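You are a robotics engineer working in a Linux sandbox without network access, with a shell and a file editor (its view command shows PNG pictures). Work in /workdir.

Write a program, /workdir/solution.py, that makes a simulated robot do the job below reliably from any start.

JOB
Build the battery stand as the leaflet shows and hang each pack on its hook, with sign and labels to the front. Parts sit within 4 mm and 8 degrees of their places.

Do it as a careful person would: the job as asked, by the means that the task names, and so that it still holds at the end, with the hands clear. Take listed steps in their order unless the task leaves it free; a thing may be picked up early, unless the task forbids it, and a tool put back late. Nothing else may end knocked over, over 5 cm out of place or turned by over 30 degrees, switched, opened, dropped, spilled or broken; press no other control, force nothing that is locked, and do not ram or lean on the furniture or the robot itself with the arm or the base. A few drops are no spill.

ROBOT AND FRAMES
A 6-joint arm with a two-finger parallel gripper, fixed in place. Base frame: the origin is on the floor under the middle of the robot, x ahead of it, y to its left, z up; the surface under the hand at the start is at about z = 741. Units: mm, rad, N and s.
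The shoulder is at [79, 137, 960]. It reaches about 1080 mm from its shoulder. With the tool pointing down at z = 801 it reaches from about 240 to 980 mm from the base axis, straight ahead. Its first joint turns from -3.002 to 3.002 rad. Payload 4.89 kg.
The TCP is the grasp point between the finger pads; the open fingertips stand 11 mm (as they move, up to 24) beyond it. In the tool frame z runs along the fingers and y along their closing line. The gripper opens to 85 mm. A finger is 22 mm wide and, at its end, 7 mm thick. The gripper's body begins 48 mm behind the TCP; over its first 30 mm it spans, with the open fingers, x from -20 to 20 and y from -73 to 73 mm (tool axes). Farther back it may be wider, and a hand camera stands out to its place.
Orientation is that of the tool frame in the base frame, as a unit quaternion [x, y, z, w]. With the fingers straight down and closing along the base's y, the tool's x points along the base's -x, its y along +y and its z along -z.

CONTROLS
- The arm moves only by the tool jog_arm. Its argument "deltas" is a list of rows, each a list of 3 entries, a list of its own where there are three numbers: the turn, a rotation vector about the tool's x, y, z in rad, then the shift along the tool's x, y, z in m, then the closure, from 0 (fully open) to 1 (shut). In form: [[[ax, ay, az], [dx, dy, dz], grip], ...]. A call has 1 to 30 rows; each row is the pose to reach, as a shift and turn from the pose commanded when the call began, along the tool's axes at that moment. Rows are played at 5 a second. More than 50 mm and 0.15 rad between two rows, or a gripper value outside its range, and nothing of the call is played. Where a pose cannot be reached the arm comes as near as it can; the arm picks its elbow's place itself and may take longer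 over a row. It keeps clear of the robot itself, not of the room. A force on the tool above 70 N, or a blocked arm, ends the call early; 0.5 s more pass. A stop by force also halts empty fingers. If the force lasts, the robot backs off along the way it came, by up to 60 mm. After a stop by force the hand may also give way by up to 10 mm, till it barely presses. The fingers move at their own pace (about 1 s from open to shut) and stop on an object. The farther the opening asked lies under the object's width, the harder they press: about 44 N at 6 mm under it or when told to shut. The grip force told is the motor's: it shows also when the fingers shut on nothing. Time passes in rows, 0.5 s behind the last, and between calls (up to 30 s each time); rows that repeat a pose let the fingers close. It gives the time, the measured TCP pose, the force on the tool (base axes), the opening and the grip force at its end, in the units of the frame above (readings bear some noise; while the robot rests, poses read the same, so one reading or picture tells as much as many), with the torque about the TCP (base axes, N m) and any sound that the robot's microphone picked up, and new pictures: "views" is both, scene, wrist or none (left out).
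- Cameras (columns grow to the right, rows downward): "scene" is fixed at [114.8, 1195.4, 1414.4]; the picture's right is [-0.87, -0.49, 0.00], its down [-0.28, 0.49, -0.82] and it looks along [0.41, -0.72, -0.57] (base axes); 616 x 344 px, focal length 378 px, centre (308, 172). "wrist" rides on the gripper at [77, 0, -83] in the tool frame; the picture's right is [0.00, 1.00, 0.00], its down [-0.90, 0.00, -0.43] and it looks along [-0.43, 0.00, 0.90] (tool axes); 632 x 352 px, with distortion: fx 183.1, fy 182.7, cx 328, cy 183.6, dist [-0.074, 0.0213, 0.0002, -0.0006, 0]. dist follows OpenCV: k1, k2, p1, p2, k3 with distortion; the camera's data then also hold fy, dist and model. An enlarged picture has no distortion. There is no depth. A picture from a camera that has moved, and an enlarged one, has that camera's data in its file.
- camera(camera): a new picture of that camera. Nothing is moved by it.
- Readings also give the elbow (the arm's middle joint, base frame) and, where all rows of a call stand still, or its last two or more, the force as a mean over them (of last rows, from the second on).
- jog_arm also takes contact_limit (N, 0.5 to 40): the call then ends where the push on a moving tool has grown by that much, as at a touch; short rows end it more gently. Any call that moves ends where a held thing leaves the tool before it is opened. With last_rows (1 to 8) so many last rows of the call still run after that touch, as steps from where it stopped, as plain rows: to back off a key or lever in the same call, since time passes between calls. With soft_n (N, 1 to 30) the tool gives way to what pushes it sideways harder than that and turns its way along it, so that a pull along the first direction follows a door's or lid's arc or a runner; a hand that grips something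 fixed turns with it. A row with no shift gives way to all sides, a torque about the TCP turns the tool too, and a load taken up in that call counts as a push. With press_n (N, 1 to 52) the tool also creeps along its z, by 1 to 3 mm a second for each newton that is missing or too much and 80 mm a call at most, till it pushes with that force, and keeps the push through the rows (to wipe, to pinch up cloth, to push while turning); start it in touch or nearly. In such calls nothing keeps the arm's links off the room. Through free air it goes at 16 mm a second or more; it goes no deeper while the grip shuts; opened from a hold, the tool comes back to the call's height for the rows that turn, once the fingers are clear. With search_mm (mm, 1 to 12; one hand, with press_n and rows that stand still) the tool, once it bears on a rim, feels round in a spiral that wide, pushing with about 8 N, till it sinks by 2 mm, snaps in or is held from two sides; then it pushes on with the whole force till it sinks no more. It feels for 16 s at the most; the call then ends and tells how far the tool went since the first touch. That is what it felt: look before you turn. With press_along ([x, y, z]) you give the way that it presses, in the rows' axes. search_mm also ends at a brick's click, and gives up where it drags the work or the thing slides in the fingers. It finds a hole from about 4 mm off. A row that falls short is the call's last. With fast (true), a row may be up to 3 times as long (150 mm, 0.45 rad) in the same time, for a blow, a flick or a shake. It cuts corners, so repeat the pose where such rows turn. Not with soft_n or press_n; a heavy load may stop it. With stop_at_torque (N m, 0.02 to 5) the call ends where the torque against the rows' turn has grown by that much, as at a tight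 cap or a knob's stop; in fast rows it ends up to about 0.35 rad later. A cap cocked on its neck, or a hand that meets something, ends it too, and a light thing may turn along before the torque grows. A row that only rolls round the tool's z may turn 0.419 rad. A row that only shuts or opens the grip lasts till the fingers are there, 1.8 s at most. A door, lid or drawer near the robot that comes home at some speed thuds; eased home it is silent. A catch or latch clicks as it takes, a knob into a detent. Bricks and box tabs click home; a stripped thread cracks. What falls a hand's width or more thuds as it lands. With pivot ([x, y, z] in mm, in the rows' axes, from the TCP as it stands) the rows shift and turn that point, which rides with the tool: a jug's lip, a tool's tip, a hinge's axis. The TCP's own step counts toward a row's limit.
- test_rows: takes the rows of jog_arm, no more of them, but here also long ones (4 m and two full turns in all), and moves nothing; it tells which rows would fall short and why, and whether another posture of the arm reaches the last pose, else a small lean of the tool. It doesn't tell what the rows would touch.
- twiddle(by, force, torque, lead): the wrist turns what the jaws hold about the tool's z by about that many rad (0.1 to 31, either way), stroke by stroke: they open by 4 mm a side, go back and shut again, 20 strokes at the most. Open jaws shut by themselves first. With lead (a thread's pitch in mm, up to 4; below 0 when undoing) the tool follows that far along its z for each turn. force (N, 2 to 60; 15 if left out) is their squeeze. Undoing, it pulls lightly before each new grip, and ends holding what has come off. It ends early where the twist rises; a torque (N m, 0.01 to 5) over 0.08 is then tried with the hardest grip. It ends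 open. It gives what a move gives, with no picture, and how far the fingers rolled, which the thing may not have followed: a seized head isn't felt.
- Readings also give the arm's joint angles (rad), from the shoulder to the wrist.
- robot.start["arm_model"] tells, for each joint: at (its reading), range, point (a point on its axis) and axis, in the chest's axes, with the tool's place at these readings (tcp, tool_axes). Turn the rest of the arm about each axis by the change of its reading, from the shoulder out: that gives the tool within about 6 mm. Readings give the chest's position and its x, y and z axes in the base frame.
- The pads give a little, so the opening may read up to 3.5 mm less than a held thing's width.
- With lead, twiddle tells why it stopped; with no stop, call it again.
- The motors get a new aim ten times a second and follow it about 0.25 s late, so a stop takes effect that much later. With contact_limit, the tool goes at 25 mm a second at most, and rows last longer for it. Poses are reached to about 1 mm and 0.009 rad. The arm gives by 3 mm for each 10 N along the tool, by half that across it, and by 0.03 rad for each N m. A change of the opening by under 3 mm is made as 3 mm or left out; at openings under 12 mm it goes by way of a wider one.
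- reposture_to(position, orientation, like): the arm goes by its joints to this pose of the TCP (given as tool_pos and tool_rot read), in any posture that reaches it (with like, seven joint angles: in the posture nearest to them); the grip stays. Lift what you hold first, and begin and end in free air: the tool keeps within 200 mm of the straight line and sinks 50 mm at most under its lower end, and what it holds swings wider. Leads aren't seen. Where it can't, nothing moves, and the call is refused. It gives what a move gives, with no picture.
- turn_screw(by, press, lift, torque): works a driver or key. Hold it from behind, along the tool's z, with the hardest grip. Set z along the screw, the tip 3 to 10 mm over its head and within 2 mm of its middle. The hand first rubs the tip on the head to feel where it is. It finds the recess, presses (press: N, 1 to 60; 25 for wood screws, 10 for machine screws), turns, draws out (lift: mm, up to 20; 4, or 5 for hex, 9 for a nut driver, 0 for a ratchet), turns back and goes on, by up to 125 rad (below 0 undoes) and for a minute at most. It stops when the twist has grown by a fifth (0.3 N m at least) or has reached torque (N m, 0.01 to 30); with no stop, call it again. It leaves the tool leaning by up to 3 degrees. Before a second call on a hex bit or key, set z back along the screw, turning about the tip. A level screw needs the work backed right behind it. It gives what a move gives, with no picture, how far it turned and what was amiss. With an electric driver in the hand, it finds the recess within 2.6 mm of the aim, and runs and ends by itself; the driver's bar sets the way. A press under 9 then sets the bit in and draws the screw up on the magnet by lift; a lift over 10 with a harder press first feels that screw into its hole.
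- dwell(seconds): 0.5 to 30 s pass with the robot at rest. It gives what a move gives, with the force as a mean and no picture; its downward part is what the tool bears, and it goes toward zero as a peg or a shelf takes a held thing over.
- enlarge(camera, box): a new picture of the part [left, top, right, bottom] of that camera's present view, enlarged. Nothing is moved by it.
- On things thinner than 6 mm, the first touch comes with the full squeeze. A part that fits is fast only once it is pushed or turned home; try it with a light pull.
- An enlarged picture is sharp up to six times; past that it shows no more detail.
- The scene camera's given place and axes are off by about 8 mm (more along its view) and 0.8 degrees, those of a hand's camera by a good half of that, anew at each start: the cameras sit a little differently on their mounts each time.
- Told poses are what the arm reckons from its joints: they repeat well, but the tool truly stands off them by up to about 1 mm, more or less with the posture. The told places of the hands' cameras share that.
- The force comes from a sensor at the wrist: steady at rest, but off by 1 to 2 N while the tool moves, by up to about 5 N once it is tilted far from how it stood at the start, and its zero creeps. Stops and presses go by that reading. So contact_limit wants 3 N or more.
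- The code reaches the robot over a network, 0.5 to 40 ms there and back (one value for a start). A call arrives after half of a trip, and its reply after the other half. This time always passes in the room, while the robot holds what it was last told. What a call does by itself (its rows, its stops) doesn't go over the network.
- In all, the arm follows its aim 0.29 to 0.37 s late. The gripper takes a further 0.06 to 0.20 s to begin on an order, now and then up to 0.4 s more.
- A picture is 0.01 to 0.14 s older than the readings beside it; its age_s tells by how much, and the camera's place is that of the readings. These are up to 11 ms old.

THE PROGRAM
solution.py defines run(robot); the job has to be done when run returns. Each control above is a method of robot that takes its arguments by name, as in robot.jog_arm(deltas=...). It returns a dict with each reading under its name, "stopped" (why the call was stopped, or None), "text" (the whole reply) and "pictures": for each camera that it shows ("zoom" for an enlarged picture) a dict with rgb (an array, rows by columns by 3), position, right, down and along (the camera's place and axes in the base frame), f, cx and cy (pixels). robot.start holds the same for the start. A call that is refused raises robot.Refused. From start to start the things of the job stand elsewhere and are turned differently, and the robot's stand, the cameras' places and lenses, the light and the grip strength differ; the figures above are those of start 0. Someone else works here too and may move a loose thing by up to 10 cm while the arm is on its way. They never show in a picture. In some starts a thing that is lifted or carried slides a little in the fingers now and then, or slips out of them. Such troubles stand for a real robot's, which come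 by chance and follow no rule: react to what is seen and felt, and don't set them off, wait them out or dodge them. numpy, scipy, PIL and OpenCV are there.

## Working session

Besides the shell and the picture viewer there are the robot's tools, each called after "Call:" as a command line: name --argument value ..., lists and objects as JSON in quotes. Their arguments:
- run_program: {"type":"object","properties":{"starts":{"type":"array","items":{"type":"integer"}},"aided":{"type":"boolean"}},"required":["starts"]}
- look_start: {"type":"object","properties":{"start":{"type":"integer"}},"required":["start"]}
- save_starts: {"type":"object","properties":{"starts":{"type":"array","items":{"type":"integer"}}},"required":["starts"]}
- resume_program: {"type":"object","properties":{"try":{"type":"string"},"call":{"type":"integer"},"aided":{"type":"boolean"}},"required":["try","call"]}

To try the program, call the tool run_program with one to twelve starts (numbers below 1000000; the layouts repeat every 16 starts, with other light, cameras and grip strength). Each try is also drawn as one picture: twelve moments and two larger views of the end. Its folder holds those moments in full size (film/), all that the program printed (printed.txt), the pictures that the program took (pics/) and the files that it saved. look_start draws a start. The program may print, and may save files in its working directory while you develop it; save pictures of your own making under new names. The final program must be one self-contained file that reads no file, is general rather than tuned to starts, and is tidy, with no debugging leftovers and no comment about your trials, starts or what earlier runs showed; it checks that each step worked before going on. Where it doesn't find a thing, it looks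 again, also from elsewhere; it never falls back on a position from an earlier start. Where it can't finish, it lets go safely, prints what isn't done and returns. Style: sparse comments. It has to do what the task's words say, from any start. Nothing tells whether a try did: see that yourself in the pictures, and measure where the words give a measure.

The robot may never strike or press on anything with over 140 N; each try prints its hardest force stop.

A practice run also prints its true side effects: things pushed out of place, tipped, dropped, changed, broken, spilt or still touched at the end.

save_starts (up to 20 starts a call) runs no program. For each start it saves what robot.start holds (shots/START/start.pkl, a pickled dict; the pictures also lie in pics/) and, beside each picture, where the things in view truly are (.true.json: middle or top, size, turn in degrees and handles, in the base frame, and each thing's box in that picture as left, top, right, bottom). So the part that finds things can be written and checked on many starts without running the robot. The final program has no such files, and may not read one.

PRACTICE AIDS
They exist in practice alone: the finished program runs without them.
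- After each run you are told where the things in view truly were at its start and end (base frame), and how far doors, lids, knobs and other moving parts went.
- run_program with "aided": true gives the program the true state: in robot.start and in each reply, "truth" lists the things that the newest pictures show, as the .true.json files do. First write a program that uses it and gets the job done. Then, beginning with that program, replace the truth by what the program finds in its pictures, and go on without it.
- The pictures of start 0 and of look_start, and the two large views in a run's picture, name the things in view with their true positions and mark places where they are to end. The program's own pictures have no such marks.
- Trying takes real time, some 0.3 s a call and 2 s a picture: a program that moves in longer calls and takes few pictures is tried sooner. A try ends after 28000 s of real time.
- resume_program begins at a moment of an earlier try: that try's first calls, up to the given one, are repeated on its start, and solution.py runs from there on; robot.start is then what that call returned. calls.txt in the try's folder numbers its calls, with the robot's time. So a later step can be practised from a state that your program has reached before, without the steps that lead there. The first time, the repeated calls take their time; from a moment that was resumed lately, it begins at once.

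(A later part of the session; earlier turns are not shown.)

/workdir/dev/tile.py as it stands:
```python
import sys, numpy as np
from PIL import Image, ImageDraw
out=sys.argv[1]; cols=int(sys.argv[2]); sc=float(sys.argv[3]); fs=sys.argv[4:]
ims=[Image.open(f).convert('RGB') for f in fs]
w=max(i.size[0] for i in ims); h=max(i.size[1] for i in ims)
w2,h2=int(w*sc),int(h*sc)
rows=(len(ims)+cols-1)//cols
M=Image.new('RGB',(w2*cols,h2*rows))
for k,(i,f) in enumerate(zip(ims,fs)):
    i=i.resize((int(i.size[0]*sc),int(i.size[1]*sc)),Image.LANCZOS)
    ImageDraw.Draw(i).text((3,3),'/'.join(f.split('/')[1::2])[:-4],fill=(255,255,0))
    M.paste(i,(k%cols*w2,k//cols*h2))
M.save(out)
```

```bash
cd /workdir; grep . $(ls -d runs/*start12 | tail -1)/printed.txt | cut -c1-230 | tr -s ' '
```

```text
0 fit fingers 0.97 [-3.5 0.3 2.6] [0.3 0. 0.2]
1 fit fingers 0.96 [-0.1 0.2 0. ] [ 0.1 0. -0. ]
EXTRA {'mean force': [-1.34, 0.75, 1.0]}
EXTRA {'mean force': [-0.77, 0.39, -0.18]}
EXTRA {'mean force': [-0.51, 0.52, 0.19]}
2 fit foot 0.83 [ 0.9 -1.1 0.1] [0. 0. 0.1] ERR [1.2 0.8 0.1] yaw 0.1 tilt 0.0/0 [ 0.2 -0.1 -0. ] [-0.1 0.1 -0.1]
3 fit joint 0.87 [ 0. -0. -0.2] [0. 0. 0.1] ERR [ 1.2 0.8 -0.1] yaw 0.2 tilt 0.0/0 [-0.7 -0. 0. ] [ 0. 0.1 -0. ]
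===== post
grasp post (90, 0, np.float64(47.695940428688985))
EXTRA {'mean force': [-0.38, 1.04, 1.25]}
4 fit side 0.66 [ 0.1 -0.1 0.1] [0. 0. 0.7] ERR [-0.1 -0.1 -0.3] yaw 0.7 tilt 0.0/0
EXTRA {'mean force': [-0.23, 0.11, 1.02]}
5 fit pre 0.67 [-0.1 0.3 0.5] [ 0.1 0.1 -0.6] ERR [ 0. -0.2 0.1] yaw 0.1 tilt 0.2/0
 settle 1 [ 0.3 0.3 -0.2] [-0.1 0.2 -0. ]
 settle 0 [ 0.2 -0.2 -0.1] [-0.1 0.2 -0. ]
EXTRA {'mean force': [-0.44, -0.09, 0.45]}
 gripped 16.0 [-0.5 -0.2 0.3] 26.8
EXTRA {'mean force': [-0.84, 0.08, -0.99]}
6 fit lifted 0.73 [-0.1 0.3 -0.1] [ 0. -0. -0.] ERR [0.2 0.9 0.1] yaw 0.1 tilt 0.2/0
 w 16.0 [-1.1 0.1 -1.1] 26.8 29.8
EXTRA {'mean force': [-0.84, -0.15, -0.62]}
7 fit hover 0.67 [ 0.2 -0.5 0.3] [-0.1 0. 0. ] ERR [ 0.3 -0.1 0.5] yaw 0.4 tilt 0.4/0
 w 16.0 [-0.5 0.4 -0.8] 26.9 32.8
8 fit ref 0.82 [ 0. -0. -0.1] [ 0. 0. -0.2] ERR [ 1.3 0.8 -0.2] yaw 0.0 tilt 0.0/0
 settle 2 [-0.1 -0.2 -0.1] [-0.1 -0.4 0.1]
EXTRA {'stopped in row 22': "the force on the tool changed by as much as was asked; the commanded pose now lies on the row's line, as far along as the tool got"}
 lowered stopped in row 22: the force on the tool changed by as much as was asked; the commanded pose now lies on the row's line, as far along as the tool got [-0.4 0.1 0.6] [-0.4 0. -0.1] [-0.2 -0.2 0.7] [0.07, -0.02, -0.01
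9 fit placed 0.74 [-0.2 -0. 0.7] [0.1 0.1 0.1] ERR [0.2 0.2 0. ] yaw 0.1 tilt 0.1/0
===== post
grasp post (90, 0, np.float64(89.86789338680718))
EXTRA {'mean force': [-0.47, 0.79, 1.27]}
10 fit side 0.74 [-0. 0.8 0.1] [0. 0. 0.3] ERR [ 0.8 -0. -0.3] yaw 0.3 tilt 0.0/0
EXTRA {'mean force': [-0.34, 0.16, 0.19]}
11 fit pre 0.73 [-0.1 0.2 0.4] [ 0.1 0.1 -0.1] ERR [ 0.9 -0.1 0. ] yaw 0.2 tilt 0.1/0
 settle 1 [-0.2 0.2 0.3] [ 0.1 0.3 -0.4]
 settle 2 [-0.2 0.5 -0. ] [-0. 0.3 -0.4]
EXTRA {'mean force': [-0.09, 0.23, 0.39]}
 gripped 16.0 [-0.4 0.3 0.4] 26.4
EXTRA {'mean force': [-0.48, 0.33, -1.4]}
12 fit lifted 0.66 [-0.6 0.3 0.2] [ 0. 0.1 -0. ] ERR [1.1 0.6 0. ] yaw 0.5 tilt 0.1/0
 w 16.0 [-0.3 0.4 -1.6] 26.5 66.3
EXTRA {'mean force': [0.09, 1.0, -0.28]}
13 fit hover 0.68 [-0.1 -0.2 0.1] [ 0. 0.1 -0. ] ERR [0.5 0.4 0.7] yaw 0.3 tilt 0.0/0
 w 16.0 [0.2 1.3 0.3] 26.5 69.7
14 fit ref 0.82 [-0.4 0. -0.1] [0. 0. 0.2] ERR [ 1.2 0.4 -0.3] yaw 0.2 tilt 0.0/0
 settle 2 [0. 0.2 0.3] [ 0. 0. -0.1]
EXTRA {'stopped in row 22': "the force on the tool changed by as much as was asked; the commanded pose now lies on the row's line, as far along as the tool got"}
 lowered stopped in row 22: the force on the tool changed by as much as was asked; the commanded pose now lies on the row's line, as far along as the tool got [0.1 0.3 0.8] [ 0. -0. 0.1] [-0.3 0. 1.1] [0.04, -0.07, 0.0]
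15 fit placed 0.74 [-0.3 0. 0.6] [-0. 0.1 -0. ] ERR [ 0.2 0.4 -0.1] yaw 0.2 tilt 0.1/0
EXTRA {'mean force': [-1.0, 0.48, -0.32]}
16 fit target 0.74 [ 0.1 -0. -0. ] [ 0.1 -0. -0.1] ERR [-0. 0.2 0. ] yaw -0.0 tilt 0.2/0
EXTRA {'mean force': [-1.35, 1.13, -0.46]}
17 fit target 0.75 [ 0.1 0. -0. ] [-0. -0. -0.] ERR [ 0.2 0.3 -0.1] yaw 0.2 tilt 0.1/0
===== bar
grasp bar (180, 0, np.float64(3.1097654697451356))
EXTRA {'mean force': [-1.11, 0.81, -0.6]}
18 fit side 0.62 [ 0. 0.2 -0. ] [0. 0. 0.1] ERR [ 0.2 -0. -0.5] yaw 0.1 tilt 0.0/0
EXTRA {'mean force': [-0.59, 0.3, 0.49]}
19 fit pre 0.68 [-0.1 -0.1 0.3] [ 0.2 -0. -0. ] ERR [ 0. 0. -0.2] yaw 0.1 tilt 0.2/0
 settle 3 [ 0.4 0.4 -0.5] [-0.2 0.1 0. ]
 settle 0 [ 0.5 0.4 -0.2] [-0.2 0.1 0. ]
EXTRA {'mean force': [-0.43, 0.25, 0.79]}
 gripped 6.1 [-0.5 0.6 0.9] 25.9
EXTRA {'mean force': [-0.63, 0.29, -0.69]}
20 fit lifted 0.69 [-0.6 0.2 0.7] [-0. 0.4 0. ] ERR [-0.1 0.6 -0. ] yaw 0.1 tilt 0.4/0
 w 6.1 [-0.7 0.4 -0.7] 26.2 107.0
EXTRA {'mean force': [-0.71, 0.27, -1.06]}
21 fit hover 0.63 [ 0. 0.1 -0.2] [ 0. -0.1 0. ] ERR [-0.3 0.5 0.5] yaw 0.0 tilt 0.3/1
 w 6.1 [-0.7 1. -0.8] 26.6 111.2
22 fit ref 0.72 [ 0.4 -0. -0.1] [-0.1 -0.2 -0. ] ERR [ 0.1 0. -0. ] yaw -0.1 tilt 0.2/0 [0. 0. 0.] [ 0. 0. -0.] ERR [ 0.2 0.3 -0.1] yaw 0.2 tilt 0.1/0
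 settle 0 [ 0.4 -0.4 0.1] [ 0.1 0.3 -0. ]
EXTRA {'stopped in row 22': "the force on the tool changed by as much as was asked; the commanded pose now lies on the row's line, as far along as the tool got"}
 lowered stopped in row 22: the force on the tool changed by as much as was asked; the commanded pose now lies on the row's line, as far along as the tool got [-1. 0.8 0.1] [ 0.4 0.3 -0.1] [-0.7 -0.5 0.9] [0.23, -0.08, 0.0]
23 fit placed 0.74 [-0.5 0.3 -0.6] [0.3 0.1 0.2] ERR [ 0.4 0.6 -0.6] yaw 0.2 tilt 0.3/0
EXTRA {'mean force': [-1.0, 0.46, -0.48]}
24 fit target 0.61 [0.7 0.3 0.2] [ 0. -0. -0.1] ERR [ 0.6 -0.1 -0.5] yaw 0.1 tilt 0.4/0
===== hook
grasp hook (0, 0, np.float64(5.87545301956492))
EXTRA {'mean force': [-0.84, 0.73, -0.36]}
25 fit side 0.63 [ 0.2 0.2 -0.1] [ 0. 0. -0.4] ERR [-0.1 -0. -0.1] yaw -0.4 tilt 0.0/1
EXTRA {'mean force': [-0.52, 0.34, 0.31]}
26 fit pre 0.47 [ 0. 0.1 -0.1] [ 0.3 -0.1 -0. ] ERR [-0.1 0. -0.4] yaw -0.4 tilt 0.3/1
 settle 3 [-0.3 0. 0.1] [ 0.2 0.1 -0.2]
 settle 0 [-0. 0.1 0.3] [ 0.2 0.1 -0.2]
EXTRA {'mean force': [-0.7, 0.77, 0.7]}
 gripped 13.6 [-0.6 0.8 0.7] 26.9
EXTRA {'mean force': [-0.19, 0.38, -0.67]}
27 fit lifted 0.36 [ 1.1 -0.1 -1.1] [-0. 1. 0.] ERR [ 0.2 -1.4 -1.2] yaw -0.2 tilt 0.9/0
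 w 13.6 [-0.1 0.5 -0.7] 27.1 145.4
EXTRA {'mean force': [-0.74, 0.67, 0.2]}
28 fit hover 0.58 [ 0.1 -0.2 0.2] [-0. 0.6 0.1] ERR [ 1. 2.2 -1.5] yaw 0.3 tilt 1.0/0
 w 13.6 [-1.1 0.7 0.7] 26.5 154.1
29 fit ref 0.65 [-0.4 -0.4 0.1] [0. 0. 0.] ERR [ 0.3 0.3 -0.4] yaw 0.2 tilt 0.4/0
 settle 2 [ 0.5 -0.5 0.2] [ 0.4 -0.3 -0.1]
 lowered None [ 0.4 0.1 -1.1] [0.3 0.4 0.1] [-0.6 0.9 4.1] [-0.13, -0.02, 0.01]
30 fit placed 0.68 [-0.7 1.1 0.4] [ 1.5 -1.6 0.2] ERR [-0.1 0.6 -0.1] yaw 0.3 tilt 2.0/1
===== hook
grasp hook (0, 0, np.float64(5.875453019564919))
EXTRA {'mean force': [-1.97, 0.6, -0.06]}
31 fit side 0.62 [ 0.2 0.1 -0.1] [ 0. 0. -0.4] ERR [-0.2 0. -0.1] yaw -0.4 tilt 0.0/1
EXTRA {'mean force': [-0.81, 0.27, 0.22]}
32 fit pre 0.48 [-0.1 0.5 -0.7] [ 0.5 -0.1 0. ] ERR [ 0.1 0.1 -1. ] yaw -0.4 tilt 0.5/1
 settle 3 [0.8 0.3 0.8] [0. 0. 0.]
 settle 3 [ 0.3 -0.5 -0.2] [0. 0. 0.]
EXTRA {'mean force': [-0.59, 0.31, 0.13]}
 gripped 13.6 [-0.6 0.4 0. ] 26.0
EXTRA {'mean force': [-0.68, 0.7, -0.11]}
33 fit lifted 0.39 [ 1.3 -0.1 -0.5] [-0. 0.7 0.1] ERR [-0.3 -1.5 -2.7] yaw -0.3 tilt 0.8/1
 w 13.6 [-0.8 0.7 -0.2] 26.6 190.3
EXTRA {'mean force': [-0.61, 0.18, -0.34]}
34 fit hover 0.37 [ 0.6 -0. 0. ] [-0. -1.4 0.1] ERR [ 0.4 2.2 -2. ] yaw 0.3 tilt 1.4/1
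 w 13.6 [-1. -0.2 0. ] 26.5 199.0
35 fit ref 0.72 [-0.2 -0. 0. ] [-0. 0. -0.1] ERR [ 0.3 0.5 -0.4] yaw 0.1 tilt 0.4/0
 settle 1 [-0.1 -0. -0.2] [ 0. -0.1 0.2]
 lowered None [-0.5 0.2 -1.6] [ 0.1 -0.1 -0.2] [-1.1 1.2 4. ] [-0.05, -0.09, 0.0]
36 fit placed 0.67 [-1.4 0.6 0.2] [ 1.8 -1.6 0.2] ERR [ 0.3 0.7 -0.3] yaw 0.3 tilt 2.2/1
===== hook
grasp hook (0, 0, np.float64(5.87545301956492))
EXTRA {'mean force': [-1.56, 0.55, -0.32]}
37 fit side 0.65 [-0.1 -0.2 -0.1] [ 0. 0. -0.4] ERR [-0.5 0.3 -0.1] yaw -0.4 tilt 0.0/1
EXTRA {'mean force': [-0.51, 0.44, 0.4]}
38 fit pre 0.48 [ 0. 0.3 -0.5] [ 0.2 -0. -0. ] ERR [-0.2 0.3 -0.7] yaw -0.4 tilt 0.2/1
 settle 3 [-0.1 0.9 -0.2] [-0. -0. -0.]
 settle 1 [ 0.2 -0.1 0.1] [-0. -0. -0.]
EXTRA {'mean force': [-1.06, 0.34, 0.8]}
 gripped 13.6 [-1. 0.5 0.6] 27.3
EXTRA {'mean force': [-0.81, 0.86, -0.53]}
39 fit lifted 0.37 [ 1. -0.3 -0.7] [-0. 0.7 0. ] ERR [-0.6 -0.7 -2.3] yaw -0.4 tilt 0.7/1
 w 13.6 [-0.9 1. -0.6] 26.8 233.1
EXTRA {'mean force': [-0.37, 0.49, 0.15]}
40 fit hover 0.38 [ 1. 0.1 -0.1] [-0. -1.4 0.1] ERR [ 0.2 2. -2.3] yaw 0.0 tilt 1.4/1
 w 13.6 [-0.5 0.2 0.4] 27.2 241.8
41 fit ref 0.71 [ 0.6 0.1 -0.2] [ 0. -0. -0.] ERR [ 0.3 -0.1 -0.6] yaw 0.1 tilt 0.4/0
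 settle 3 [-0.3 0.2 0. ] [ 0.3 -0.1 0.1]
 lowered None [-0.7 0.3 -1.7] [ 0.1 0.3 -0.1] [-0.1 0.5 2.8] [0.07, 0.0, 0.01]
42 fit placed 0.54 [-2.5 0.5 -0.4] [1.1 2.6 0.9] ERR [ 0.2 0.9 -0.8] yaw 1.0 tilt 2.6/1
===== pack
EXTRA {'mean force': [-1.32, 0.94, -0.7]}
EXTRA {'mean force': [-1.38, 1.03, 0.5]}
43 fit target 0.44 [ 0.3 -0.1 0.3] [ 0.1 -0.4 -0.9] ERR [ 0.4 0.6 -0.5] yaw 0.1 tilt 2.3/1
grasp pack (180, 0, np.float64(5.062492355290551))
EXTRA {'mean force': [-1.31, 0.94, -0.63]}
44 fit side 0.71 [0.2 0.7 0.1] [ 0. 0. -0.4] ERR [ 0.7 -0.1 0.2] yaw -0.4 tilt 0.0/0
EXTRA {'mean force': [-0.72, 0.02, -0.37]}
45 fit pre 0.69 [-0.1 -0.5 0.1] [-0.3 0.1 0.3] ERR [ 0.5 -0.1 0.3] yaw -0.1 tilt 0.3/0
 settle 2 [ 0.3 0.5 -0.4] [-0.1 0.3 -0.3]
 settle 0 [ 0.4 0.4 -0. ] [-0.1 0.3 -0.3]
EXTRA {'mean force': [-0.88, 0.58, 0.38]}
 gripped 2.7 [-1. 0.5 0.4] 21.3
EXTRA {'mean force': [-0.52, 0.71, -0.71]}
46 fit lifted 0.69 [-0.8 -0. -0.9] [-0.1 -0.7 0.1] ERR [ 0.5 1.2 -0.7] yaw -0.2 tilt 0.6/0
 w 2.7 [-0.3 0.8 -0.9] 21.6 283.2
EXTRA {'mean force': [-0.56, 0.7, -0.63]}
47 fit hover 0.74 [ 0.6 -0. 0.4] [-0.1 0.3 0. ] ERR [ 0.3 0.3 -0.8] yaw 0.4 tilt 0.7/1
 w 2.7 [-0.6 0.7 -0.3] 21.9 292.9
48 fit ref 0.41 [-0.4 0.7 0.4] [-0.1 -0. 0. ] ERR [-0.4 0.3 -0. ] yaw 0.2 tilt 2.2/1
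 settle 1 [-0.1 -0.1 0.1] [0. 0.1 0.3]
None [-0.8 0.4 -0.7]
 settle 0 [-0.1 -0. -0.1] [0.2 0. 0.3]
None [-0.2 0.2 -0.1]
 settle 2 [ 0.1 -0.5 -0.2] [0.2 0. 0.3]
None [ 0. 0.8 -0.9]
49 fit threaded 0.37 [ 0.4 -0.6 0.1] [ 0.1 -0. -0.3] ERR [0.3 0.5 0. ] yaw -0.2 tilt 2.2/1
50 fit placed 0.59 [ 0.1 -0.7 -1. ] [-0.7 0.4 0.3] ERR [ 1.2 -0.1 -0.1] yaw 0.2 tilt 0.8/2
===== pack
EXTRA {'mean force': [-1.57, 0.99, -0.98]}
EXTRA {'mean force': [-1.16, 1.26, 0.77]}
51 fit target 0.62 [-0.8 -0.2 0.1] [ 1.7 0.1 -0.2] ERR [ 0.4 -0.3 0.1] yaw 0.2 tilt 3.3/3
grasp pack (0, 0, np.float64(5.0512185147714295))
EXTRA {'mean force': [-0.97, 0.7, -0.37]}
52 fit side 0.73 [-0.1 0.4 0.1] [ 0. 0. -0.4] ERR [0.4 0.1 0.1] yaw -0.4 tilt 0.0/0
EXTRA {'mean force': [-0.68, 0.65, -0.08]}
53 fit pre 0.76 [0. 0.2 0.6] [0.3 0. 0.2] ERR [0.3 0.1 0.8] yaw -0.2 tilt 0.3/0
 settle 3 [ 0. -0.7 -0.4] [ 0.4 -0.2 -0.1]
 settle 2 [ 0.4 0.3 -0.4] [ 0.4 -0.2 -0.1]
EXTRA {'mean force': [-0.9, 0.89, 0.05]}
 gripped 2.7 [-0.9 0.9 0. ] 21.7
EXTRA {'mean force': [-0.58, 0.94, -0.89]}
54 fit lifted 0.81 [ 0.2 0.2 -0.6] [0.1 0.1 0. ] ERR [-0.1 -0.1 -0.1] yaw -0.1 tilt 0.3/0
 w 2.7 [-0.6 0.8 -0.9] 22.0 339.6
EXTRA {'mean force': [-0.62, 0.46, -0.61]}
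55 fit hover 0.74 [ 0.2 -0.6 0.1] [ 0.1 -0.1 0. ] ERR [ 0.3 0.6 -0.2] yaw 0.3 tilt 0.4/0
 w 2.7 [-0.3 0.4 -0.6] 21.8 345.9
56 fit ref 0.47 [ 0.3 -0.2 0. ] [-0. 0. 0.1] ERR [0.6 0.1 0.2] yaw 0.3 tilt 3.2/3
 settle 3 [-0.3 -0.3 0.5] [ 0.3 -0.3 0. ]
None [-0.5 0.9 -0.8]
 settle 1 [ 0.5 -0.4 -0.2] [ 0.3 -0.3 0. ]
None [ 0.2 0.5 -0.6]
 settle 1 [-0.4 0.1 0.3] [ 0.3 -0.3 0. ]
None [ 0.3 0.9 -0.8]
57 fit threaded 0.48 [-0.1 0.1 -0.1] [-0.3 0. -0.2] ERR [ 0.4 -0.1 0.2] yaw 0.1 tilt 3.0/3
58 fit placed 0.55 [0.1 0. 0.4] [ 0.6 -0.1 -0.3] ERR [1.4 0.3 0.3] yaw -0.2 tilt 0.6/2
===== pack
EXTRA {'mean force': [-1.33, 0.76, -1.03]}
EXTRA {'mean force': [-1.47, 1.2, 1.09]}
59 fit target 0.55 [-0.2 -0.3 -0.1] [ 1.7 0.1 -0.2] ERR [-0. 0.4 -0.2] yaw 0.1 tilt 3.5/4
grasp pack (0, 0, np.float64(5.051919612671268))
EXTRA {'mean force': [-1.58, 0.99, -0.65]}
60 fit side 0.89 [-0.4 0. 0.1] [ 0. 0. -0.5] ERR [0. 0.4 0.2] yaw -0.5 tilt 0.0/0
EXTRA {'mean force': [-0.9, 0.66, 0.36]}
61 fit pre 0.70 [-0. 0.3 0.3] [0.3 0. 0.1] ERR [0.1 0.4 0.4] yaw -0.3 tilt 0.3/0
 settle 3 [0. 0.3 0.2] [0.2 0. 0.2]
 settle 3 [-0.3 0.3 -0.5] [0.2 0. 0.2]
EXTRA {'mean force': [-1.57, 0.71, 0.2]}
 gripped 2.7 [-1.5 0.9 0.2] 21.6
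EXTRA {'mean force': [-1.22, 0.83, -0.91]}
62 fit lifted 0.73 [-0.1 0.1 -0.3] [0.1 0.6 0. ] ERR [ 0.1 0.1 -1. ] yaw -0.5 tilt 0.7/0
 w 2.7 [-1.2 0.9 -1. ] 22.7 394.7
EXTRA {'mean force': [-0.3, 0.47, -0.28]}
63 fit hover 0.79 [ 0.4 -0.1 0.1] [ 0. -0.4 0. ] ERR [ 0.8 1. -0. ] yaw 0.2 tilt 0.4/1
 w 2.7 [-0.2 -0.1 -0.3] 21.9 401.1
64 fit ref 0.41 [ 0.1 -0.1 -0. ] [0.1 0. 0.1] ERR [ 0.1 0.4 -0.3] yaw 0.1 tilt 3.6/4
 settle 3 [-0.6 -0.1 0.1] [ 0.1 -0.2 -0. ]
None [-0.7 1. 0.1]
 settle 0 [ 0.5 -0.2 -0.5] [ 0.1 -0.2 -0. ]
None [-0.7 0.8 0.1]
 settle 1 [-0. 0.5 -0.1] [ 0.1 -0.2 -0. ]
None [-0.1 0.4 -0.8]
65 fit threaded 0.46 [0.4 0.2 0. ] [-0.2 0. -0.3] ERR [-0.1 0.7 -0.1] yaw -0.1 tilt 3.4/4
66 fit placed 0.61 [ 0. 1.5 -0.2] [ 1.3 -0.4 0.4] ERR [ 1. 1. -0.6] yaw 0.2 tilt 1.4/2
===== sign
grasp sign (180, 0, np.float64(33.13922164946709))
EXTRA {'mean force': [-1.6, 1.3, -0.29]}
67 fit side 0.82 [-0.1 -0.2 0.2] [0. 0. 0.1] ERR [-0.2 0.1 0.2] yaw 0.1 tilt 0.0/0
EXTRA {'mean force': [-0.99, 0.78, 0.1]}
68 fit pre 0.82 [-0.1 -0.1 -0.1] [-0.1 -0. -0. ] ERR [-0.2 0.2 0.1] yaw 0.1 tilt 0.1/0
 settle 1 [-0.2 0.3 0.4] [ 0.1 -0.4 -0.1]
 settle 1 [ 0.4 -0.1 -0. ] [ 0.1 -0.4 -0.1]
EXTRA {'mean force': [-0.54, 0.57, 0.65]}
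 gripped 6.1 [-0.4 0.5 0.6] 25.5
EXTRA {'mean force': [-1.11, 0.81, -0.87]}
69 fit lifted 0.80 [-0.4 0.1 -0.5] [-0. 0.3 0. ] ERR [ 0.4 0.4 -0.5] yaw 0.2 tilt 0.4/0
 w 6.1 [-1.2 0.9 -0.9] 26.0 438.6
EXTRA {'mean force': [-0.77, 0.86, -0.64]}
70 fit hover 0.67 [ 0.2 -0.5 -0.6] [-0. 0.2 0. ] ERR [ 0.4 0.4 -1.4] yaw 0.2 tilt 0.6/0
 w 6.1 [-0.5 0.8 -0.7] 26.3 447.7
71 fit ref 0.76 [-0. -0. 0.] [-0. 0. -0.] ERR [ 0.1 0. -0. ] yaw -0.1 tilt 0.2/0 [-0.1 0.1 0. ] [ 0. -0.2 0. ] ERR [ 0.3 0.7 -0. ] yaw 0.2 tilt 0.1/0
 settle 2 [-0.2 -0.1 -0.4] [ 0.1 0. -0.1]
 lowered None [-0.2 -0.4 -1.6] [-0.2 0.4 0.1] [-1.3 1.1 2. ] [-0.21, -0.15, 0.02]
72 fit placed 0.79 [ 0.3 -0.7 -0.2] [ 1.4 -0.3 0.1] ERR [-0.3 0.4 0.4] yaw 0.1 tilt 1.4/2
```

```bash
cd /workdir; grep . runs/009_start0/printed.txt | grep -v -e "EXTRA {'mean force': [^:]*}" -e settle | cut -c1-330 | tr -s ' ' | tail -22; python3 dev/tile.py tmp/a.png 3 .8 runs/009_start12/fit{027,034,047,049,070,072}_0.jpg $(ls runs/009_start0/fit*_0.jpg | tail -1) $(ls runs/009_start0/film/* | tail -1)  $(ls runs/009_start12/film/* | tail -1)
```

```text
grasp hook (0, 0, np.float64(7.7921529971005725))
31 fit side 0.00 [0. 0. 0.] [0. 0. 0.] ERR [-0.3 -0. 1.1] yaw 0.0 tilt 0.0/1
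32 fit pre 0.00 [0. 0. 0.] [0. 0. 0.] ERR [-0.3 -0. 1.1] yaw 0.0 tilt 0.0/1
 gripped 12.9 [-2. 0. 0.4] 43.8
33 fit lifted 0.00 [0. 0. 0.] [0. 0. 0.] ERR [-0.4 0. -0.2] yaw 0.1 tilt 0.2/0
 w 12.9 [-0.4 -0.1 -0.6] 44.2 187.1
EXTRA {'heard': 'thud', 'stopped in row 13': 'the held thing left the tool; the commanded pose is now the measured one'}
STOP clock: 190.4
tool_pos: [472.3, 375.1, 960.4]
tool_rot: [0.331, 0.944, -0.002, 0.002]
contact_force: [0.0, 0.0, -0.3]
moment: [0.01, 0.0, 0.0]
grip_width: 0.0
gripper_force: 35.6
joint angles: [0.497, 0.213, 0.0, 1.815, 2.028, 1.576, 1.173]
elbow: [136.0, 48.9, 1374.9]
joints allow a turn about the tool's z of: [1.745, -4.189]
chest position: [0.2, -0.0, 960.0]
chest axes: [[1.0, 0.0001, 0.0001], [-0.0001, 1.0, 0.0], [-0.0001, 0.0, 1.0]]
heard: thud
stopped in row 13: the held thing left the tool; the commanded pose is now the measured one
TROUBLE stopped in row 13: the held thing left the tool; the commanded pose is now the measured one
```

View /workdir/tmp/a.png

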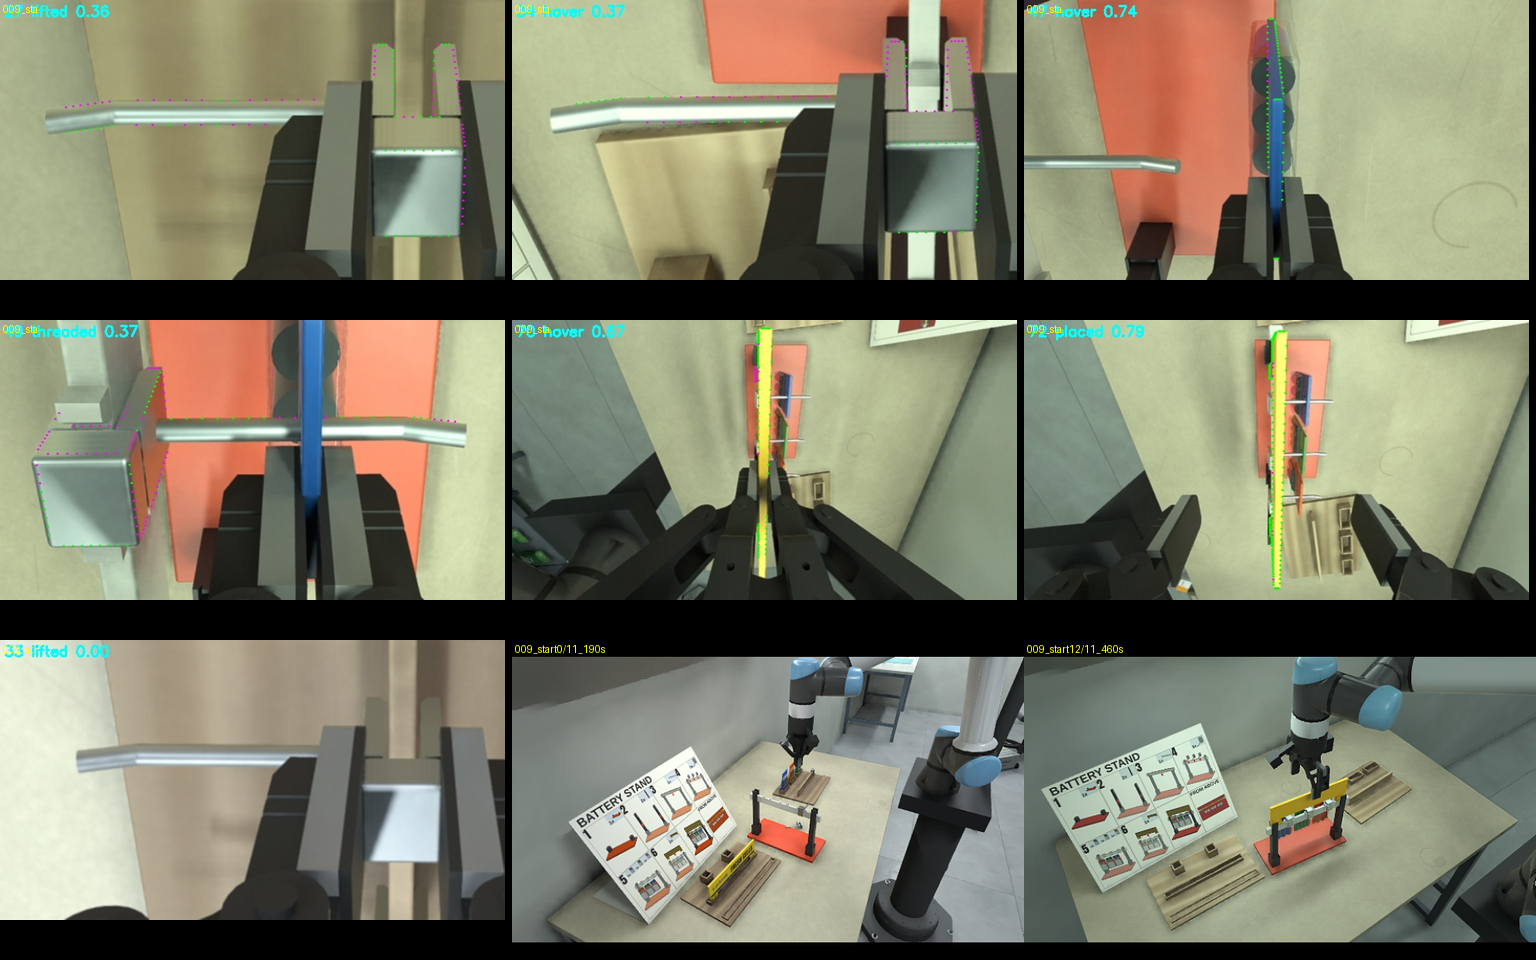

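```bash
cd /workdir && wc -l src/*.py dev/*.py && cat src/a_geom.py src/b_arm.py src/c_parts.py
```

```text
   76 src/a_geom.py
   99 src/b_arm.py
   98 src/c_parts.py
   77 src/d_kit.py
  179 src/e_vision.py
   36 dev/base0.py
   37 dev/collect.py
   40 dev/collect2.py
   54 dev/lib.py
   16 dev/mont.py
  195 dev/proto.py
   13 dev/tab.py
   13 dev/tile.py
  933 total
"""Builds the battery stand from its leaflet. Lengths are in mm, angles in rad."""
import itertools

import cv2
import numpy as np
from scipy import ndimage
from scipy.spatial.transform import Rotation

X, Y, Z = np.eye(3)
DEG = np.pi / 180


class Trouble(Exception):
    """A step that did not work out."""


# ---------------------------------------------------------------- geometry

def pose(at=(0, 0, 0), rot=None):
    T = np.eye(4)
    T[:3, 3] = at
    if rot is not None:
        T[:3, :3] = rot
    return T


def shift(x=0, y=0, z=0):
    return pose((x, y, z))


def turn(vector):
    return pose(rot=cv2.Rodrigues(np.array(vector, float))[0])


def turn_of(T):
    return Rotation.from_matrix(T[:3, :3]).as_rotvec()


def inv(T):
    return pose(-T[:3, :3].T @ T[:3, 3], T[:3, :3].T)


def apply(T, points):
    return np.asarray(points, float) @ T[:3, :3].T + T[:3, 3]


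def norm(v):
    return np.linalg.norm(v, axis=-1)


def unit(v):
    return v / np.maximum(norm(v), 1e-9)[..., None]


def wrap(angle):
    return (angle + np.pi) % (2 * np.pi) - np.pi


def heading(v):
    return np.arctan2(v[1], v[0])


def upright(at, yaw):
    return pose(at) @ turn(Z * yaw)


def swing(a, b):
    """The shortest turn from direction a to direction b, as a rotation vector."""
    axis = np.cross(a, b)
    return unit(axis) * np.arctan2(norm(axis), a @ b)


def hand(at, yaw, tilt=0.0):
    """A tool pose whose camera faces yaw and whose fingers lean that way by tilt."""
    return upright(at, yaw) @ turn(Y * (np.pi - tilt))


# ---------------------------------------------------------------- the arm

class Chain:
    """The arm's kinematics, for choosing poses that it can reach."""

    def __init__(self, start):
        model = start["arm_model"]
        chest = pose(start["chest position"], np.array(start["chest axes"]).T)
        used = [i for i, axis in enumerate(model["axis"]) if any(axis)]
        self.home = np.array(model["at"])[used]
        self.range = np.array(model["range"])[used]
        self.points = apply(chest, np.array(model["point"])[used])
        self.axes = unit(np.array(model["axis"])[used] @ chest[:3, :3].T)
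        self.tool = pose(start["tool_pos"], Rotation.from_quat(start["tool_rot"]).as_matrix())

    def forward(self, q):
        R, t = np.eye(3), np.zeros(3)
        axes, points = [], []
        for axis, point, angle in zip(self.axes, self.points, q - self.home):
            axes.append(R @ axis)
            points.append(R @ point + t)
            R = R @ cv2.Rodrigues(axis * angle)[0]
            t = points[-1] - R @ point
        T = pose(t, R) @ self.tool
        return T, np.hstack([np.cross(axes, T[:3, 3] - np.array(points)) / 300, axes]).T

    def bearing(self, point):
        return heading(point - self.points[0])

    def joints(self, T, margin=0.25):
        """Joint angles for a tool pose in the starting posture, or None."""
        q = self.home.copy()
        q[0] += wrap(self.bearing(T[:3, 3]) - self.bearing(self.tool[:3, 3]))
        q[5] += heading(self.forward(q)[0][:3, :3].T @ T[:3, 0])
        for _ in range(20):
            now, jacobian = self.forward(q)
            error = np.r_[(T - now)[:3, 3] / 300, turn_of(T @ inv(now))]
            if norm(error) < 2e-3:
                q[5] = wrap(q[5])
                room = np.minimum(q - self.range[:, 0], self.range[:, 1] - q)
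                good = room[:5].min() > margin and room[5] > margin / 3 and abs(np.sin(q[4])) > 0.4
                return q if good else None
            step = np.linalg.solve(jacobian.T @ jacobian + 1e-3 * np.eye(6), jacobian.T @ error)
            q += step / max(1, norm(step) / 0.6)
        return None

    def line(self, A, B, step=40.0, angle=0.13):
        """Poses on the straight way from A to B, rolling the way that the wrist allows."""
        leans = [swing(-Z, T[:3, 2]) for T in (A, B)]
        yaws = [heading(-(turn(-lean) @ T)[:3, 0]) for lean, T in zip(leans, (A, B))]
        roll = wrap(yaws[1] - yaws[0])
        if abs(roll) > 0.15 or norm((B - A)[:3, 3]) > 60:
            qa, qb = self.joints(A, -0.1), self.joints(B, -0.1)
            if qa is not None and qb is not None:
                allowed = (qb[0] - qa[0]) - (qb[5] - qa[5])
                roll = allowed + wrap(roll - allowed)
        sweep = np.hypot(roll, norm(leans[1] - leans[0])) * 1.1
        count = int(np.ceil(max(norm((B - A)[:3, 3]) / step, sweep / angle, 1)))
        return [pose(A[:3, 3] + k * (B - A)[:3, 3]) @ turn(leans[0] + k * (leans[1] - leans[0]))
                @ hand((0, 0, 0), yaws[0] + k * roll) for k in np.arange(1, count + 1) / count]


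class Arm:
    """Moves the tool through poses given in the base frame."""

    def __init__(self, robot):
        self.robot = robot
        self.chain = Chain(robot.start)
        self.closure = 0.0
        self.read(robot.start)
        self.aim = self.tool.copy()

    def read(self, reply):
        self.reply = reply
        self.tool = pose(reply["tool_pos"], Rotation.from_quat(reply["tool_rot"]).as_matrix())
        self.width = reply["grip_width"]
        self.force = np.array(reply["contact_force"])

    def play(self, poses, **options):
        """Runs through the poses; returns why it was stopped, or None."""
        for first in range(0, len(poses), 30):
            chunk = poses[first:first + 30]
            steps = [inv(self.aim) @ T for T in chunk]
            rows = [[turn_of(D).tolist(), (D[:3, 3] / 1000).tolist(), self.closure] for D in steps]
            self.read(self.robot.jog_arm(deltas=rows, **options))
            self.aim = chunk[-1].copy()
            if self.reply["stopped"] or norm((self.aim - self.tool)[:3, 3]) > 12:
                self.aim = self.tool.copy()
                return self.reply["stopped"] or "fell short"
        return None

    def move(self, T, step=40.0, **options):
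        return self.play(self.chain.line(self.aim, T, step), **options)

    def grip(self, width):
        self.closure = float(np.clip(1 - width / 85, 0, 1))
        self.play([self.aim])


# ---------------------------------------------------------------- the kit

class Box:
    """A rounded box; unpainted ones only stand in the way and are not looked for."""

    def __init__(self, x, y, z, paint=None, radius=0.0, frame=np.eye(4)):
        low, high = np.array([sorted(v) if np.ndim(v) else (-v, v) for v in (x, y, z)], float).T
        self.frame = frame @ pose((low + high) / 2)
        self.half = (high - low) / 2
        self.paint, self.radius = paint, radius


class Solids:
    """Boxes in one frame, for tests on many points or rays at once."""

    def __init__(self, frames, halves):
        self.frames = np.array(frames).reshape(-1, 4, 4)
        self.halves = np.array(halves).reshape(-1, 3)

    @classmethod
    def of(cls, parts):
        frames, halves = [], []
        for part in parts:
            for box in part.shape.boxes:
                frames.append(part.T @ pose(box.frame[:3, 3] * part.scale, box.frame[:3, :3]))
                halves.append(box.half * part.scale)
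        return cls(frames, halves)

    def local(self, points):
        return (points[None] - self.frames[:, None, :3, 3]) @ self.frames[:, :3, :3]

    def distance(self, points):
        beyond = np.abs(self.local(points)) - self.halves[:, None]
        return norm(np.maximum(beyond, 0)).min(axis=0, initial=1e6)

    def hide(self, points, eye):
        start = self.local(eye[None])
        way = self.local(points) - start + 1e-9
        a, b = (-self.halves[:, None] - start) / way, (self.halves[:, None] - start) / way
        enter, leave = np.minimum(a, b).max(axis=2), np.maximum(a, b).min(axis=2)
        return ((enter < leave) & (enter < 1) & (leave > 0)).any(axis=0)


class Shape:
    """Boxes and points along their edges, each with the normals of the two faces there."""

    def __init__(self, boxes, outlines=()):
        self.boxes = boxes
        solids = Solids([b.frame for b in boxes], [b.half for b in boxes])
        rows = []
        for box, i, sa, sb in itertools.product(boxes, range(3), (-1, 1), (-1, 1)):
            j, k = (i + 1) % 3, (i + 2) % 3
            axes, reach = box.frame[:3, :3].T, box.half[i] - box.radius
            if not box.paint or reach < 0.5:
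                continue
            a, b = sa * axes[j], sb * axes[k]
            middle = box.frame[:3, 3] + a * box.half[j] + b * box.half[k]
            points = self.spread(middle - reach * axes[i], middle + reach * axes[i])
            sides = np.array([a + b, a - b, b - a])
            vacant = np.array([solids.distance(points + 0.1 * side) > 0 for side in sides]).T
            for point, free in zip(points, vacant):
                if free.sum() % 2:
                    radius = box.radius * free[0]
                    rows.append((point - radius * (a + b), axes[i], a, b, sides[free][0], radius, box.paint))
        for start, end, out, paint in outlines:
            start, end, out = (np.array(v, float) for v in (start, end, out))
            rows += [(p, unit(end - start), out, 0 * out, 0 * out, 0, paint) for p in self.spread(start, end)]
        if rows:
            (self.points, self.tangents, self.a, self.b, self.air,
             self.radii, self.paints) = map(np.array, zip(*rows))
        signs = np.array(list(itertools.product((-1, 1), repeat=3)))
        self.corners = np.vstack([apply(b.frame, signs * b.half) for b in boxes] or [self.points])

    @staticmethod
    def spread(start, end):
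        count = int(np.ceil(2.2 * np.sqrt(norm(end - start))))
        return start + np.outer((np.arange(count) + 1) / (count + 1), end - start)


class Part:
    """A shape at a pose: x runs along its front, y to its back, z up."""

    def __init__(self, name, shape, T, scale=1.0):
        self.name, self.shape, self.T, self.scale = name, shape, T, scale

    def at(self, x=0, y=0, z=0):
        return self.T @ pose(np.array([x, y, z]) * self.scale)

    def world(self, points):
        return apply(self.T, np.array(points) * self.scale)

    def corners(self):
        return self.world(self.shape.corners)

    def placed(self, T):
        return Part(self.name, self.shape, T, self.scale)
```

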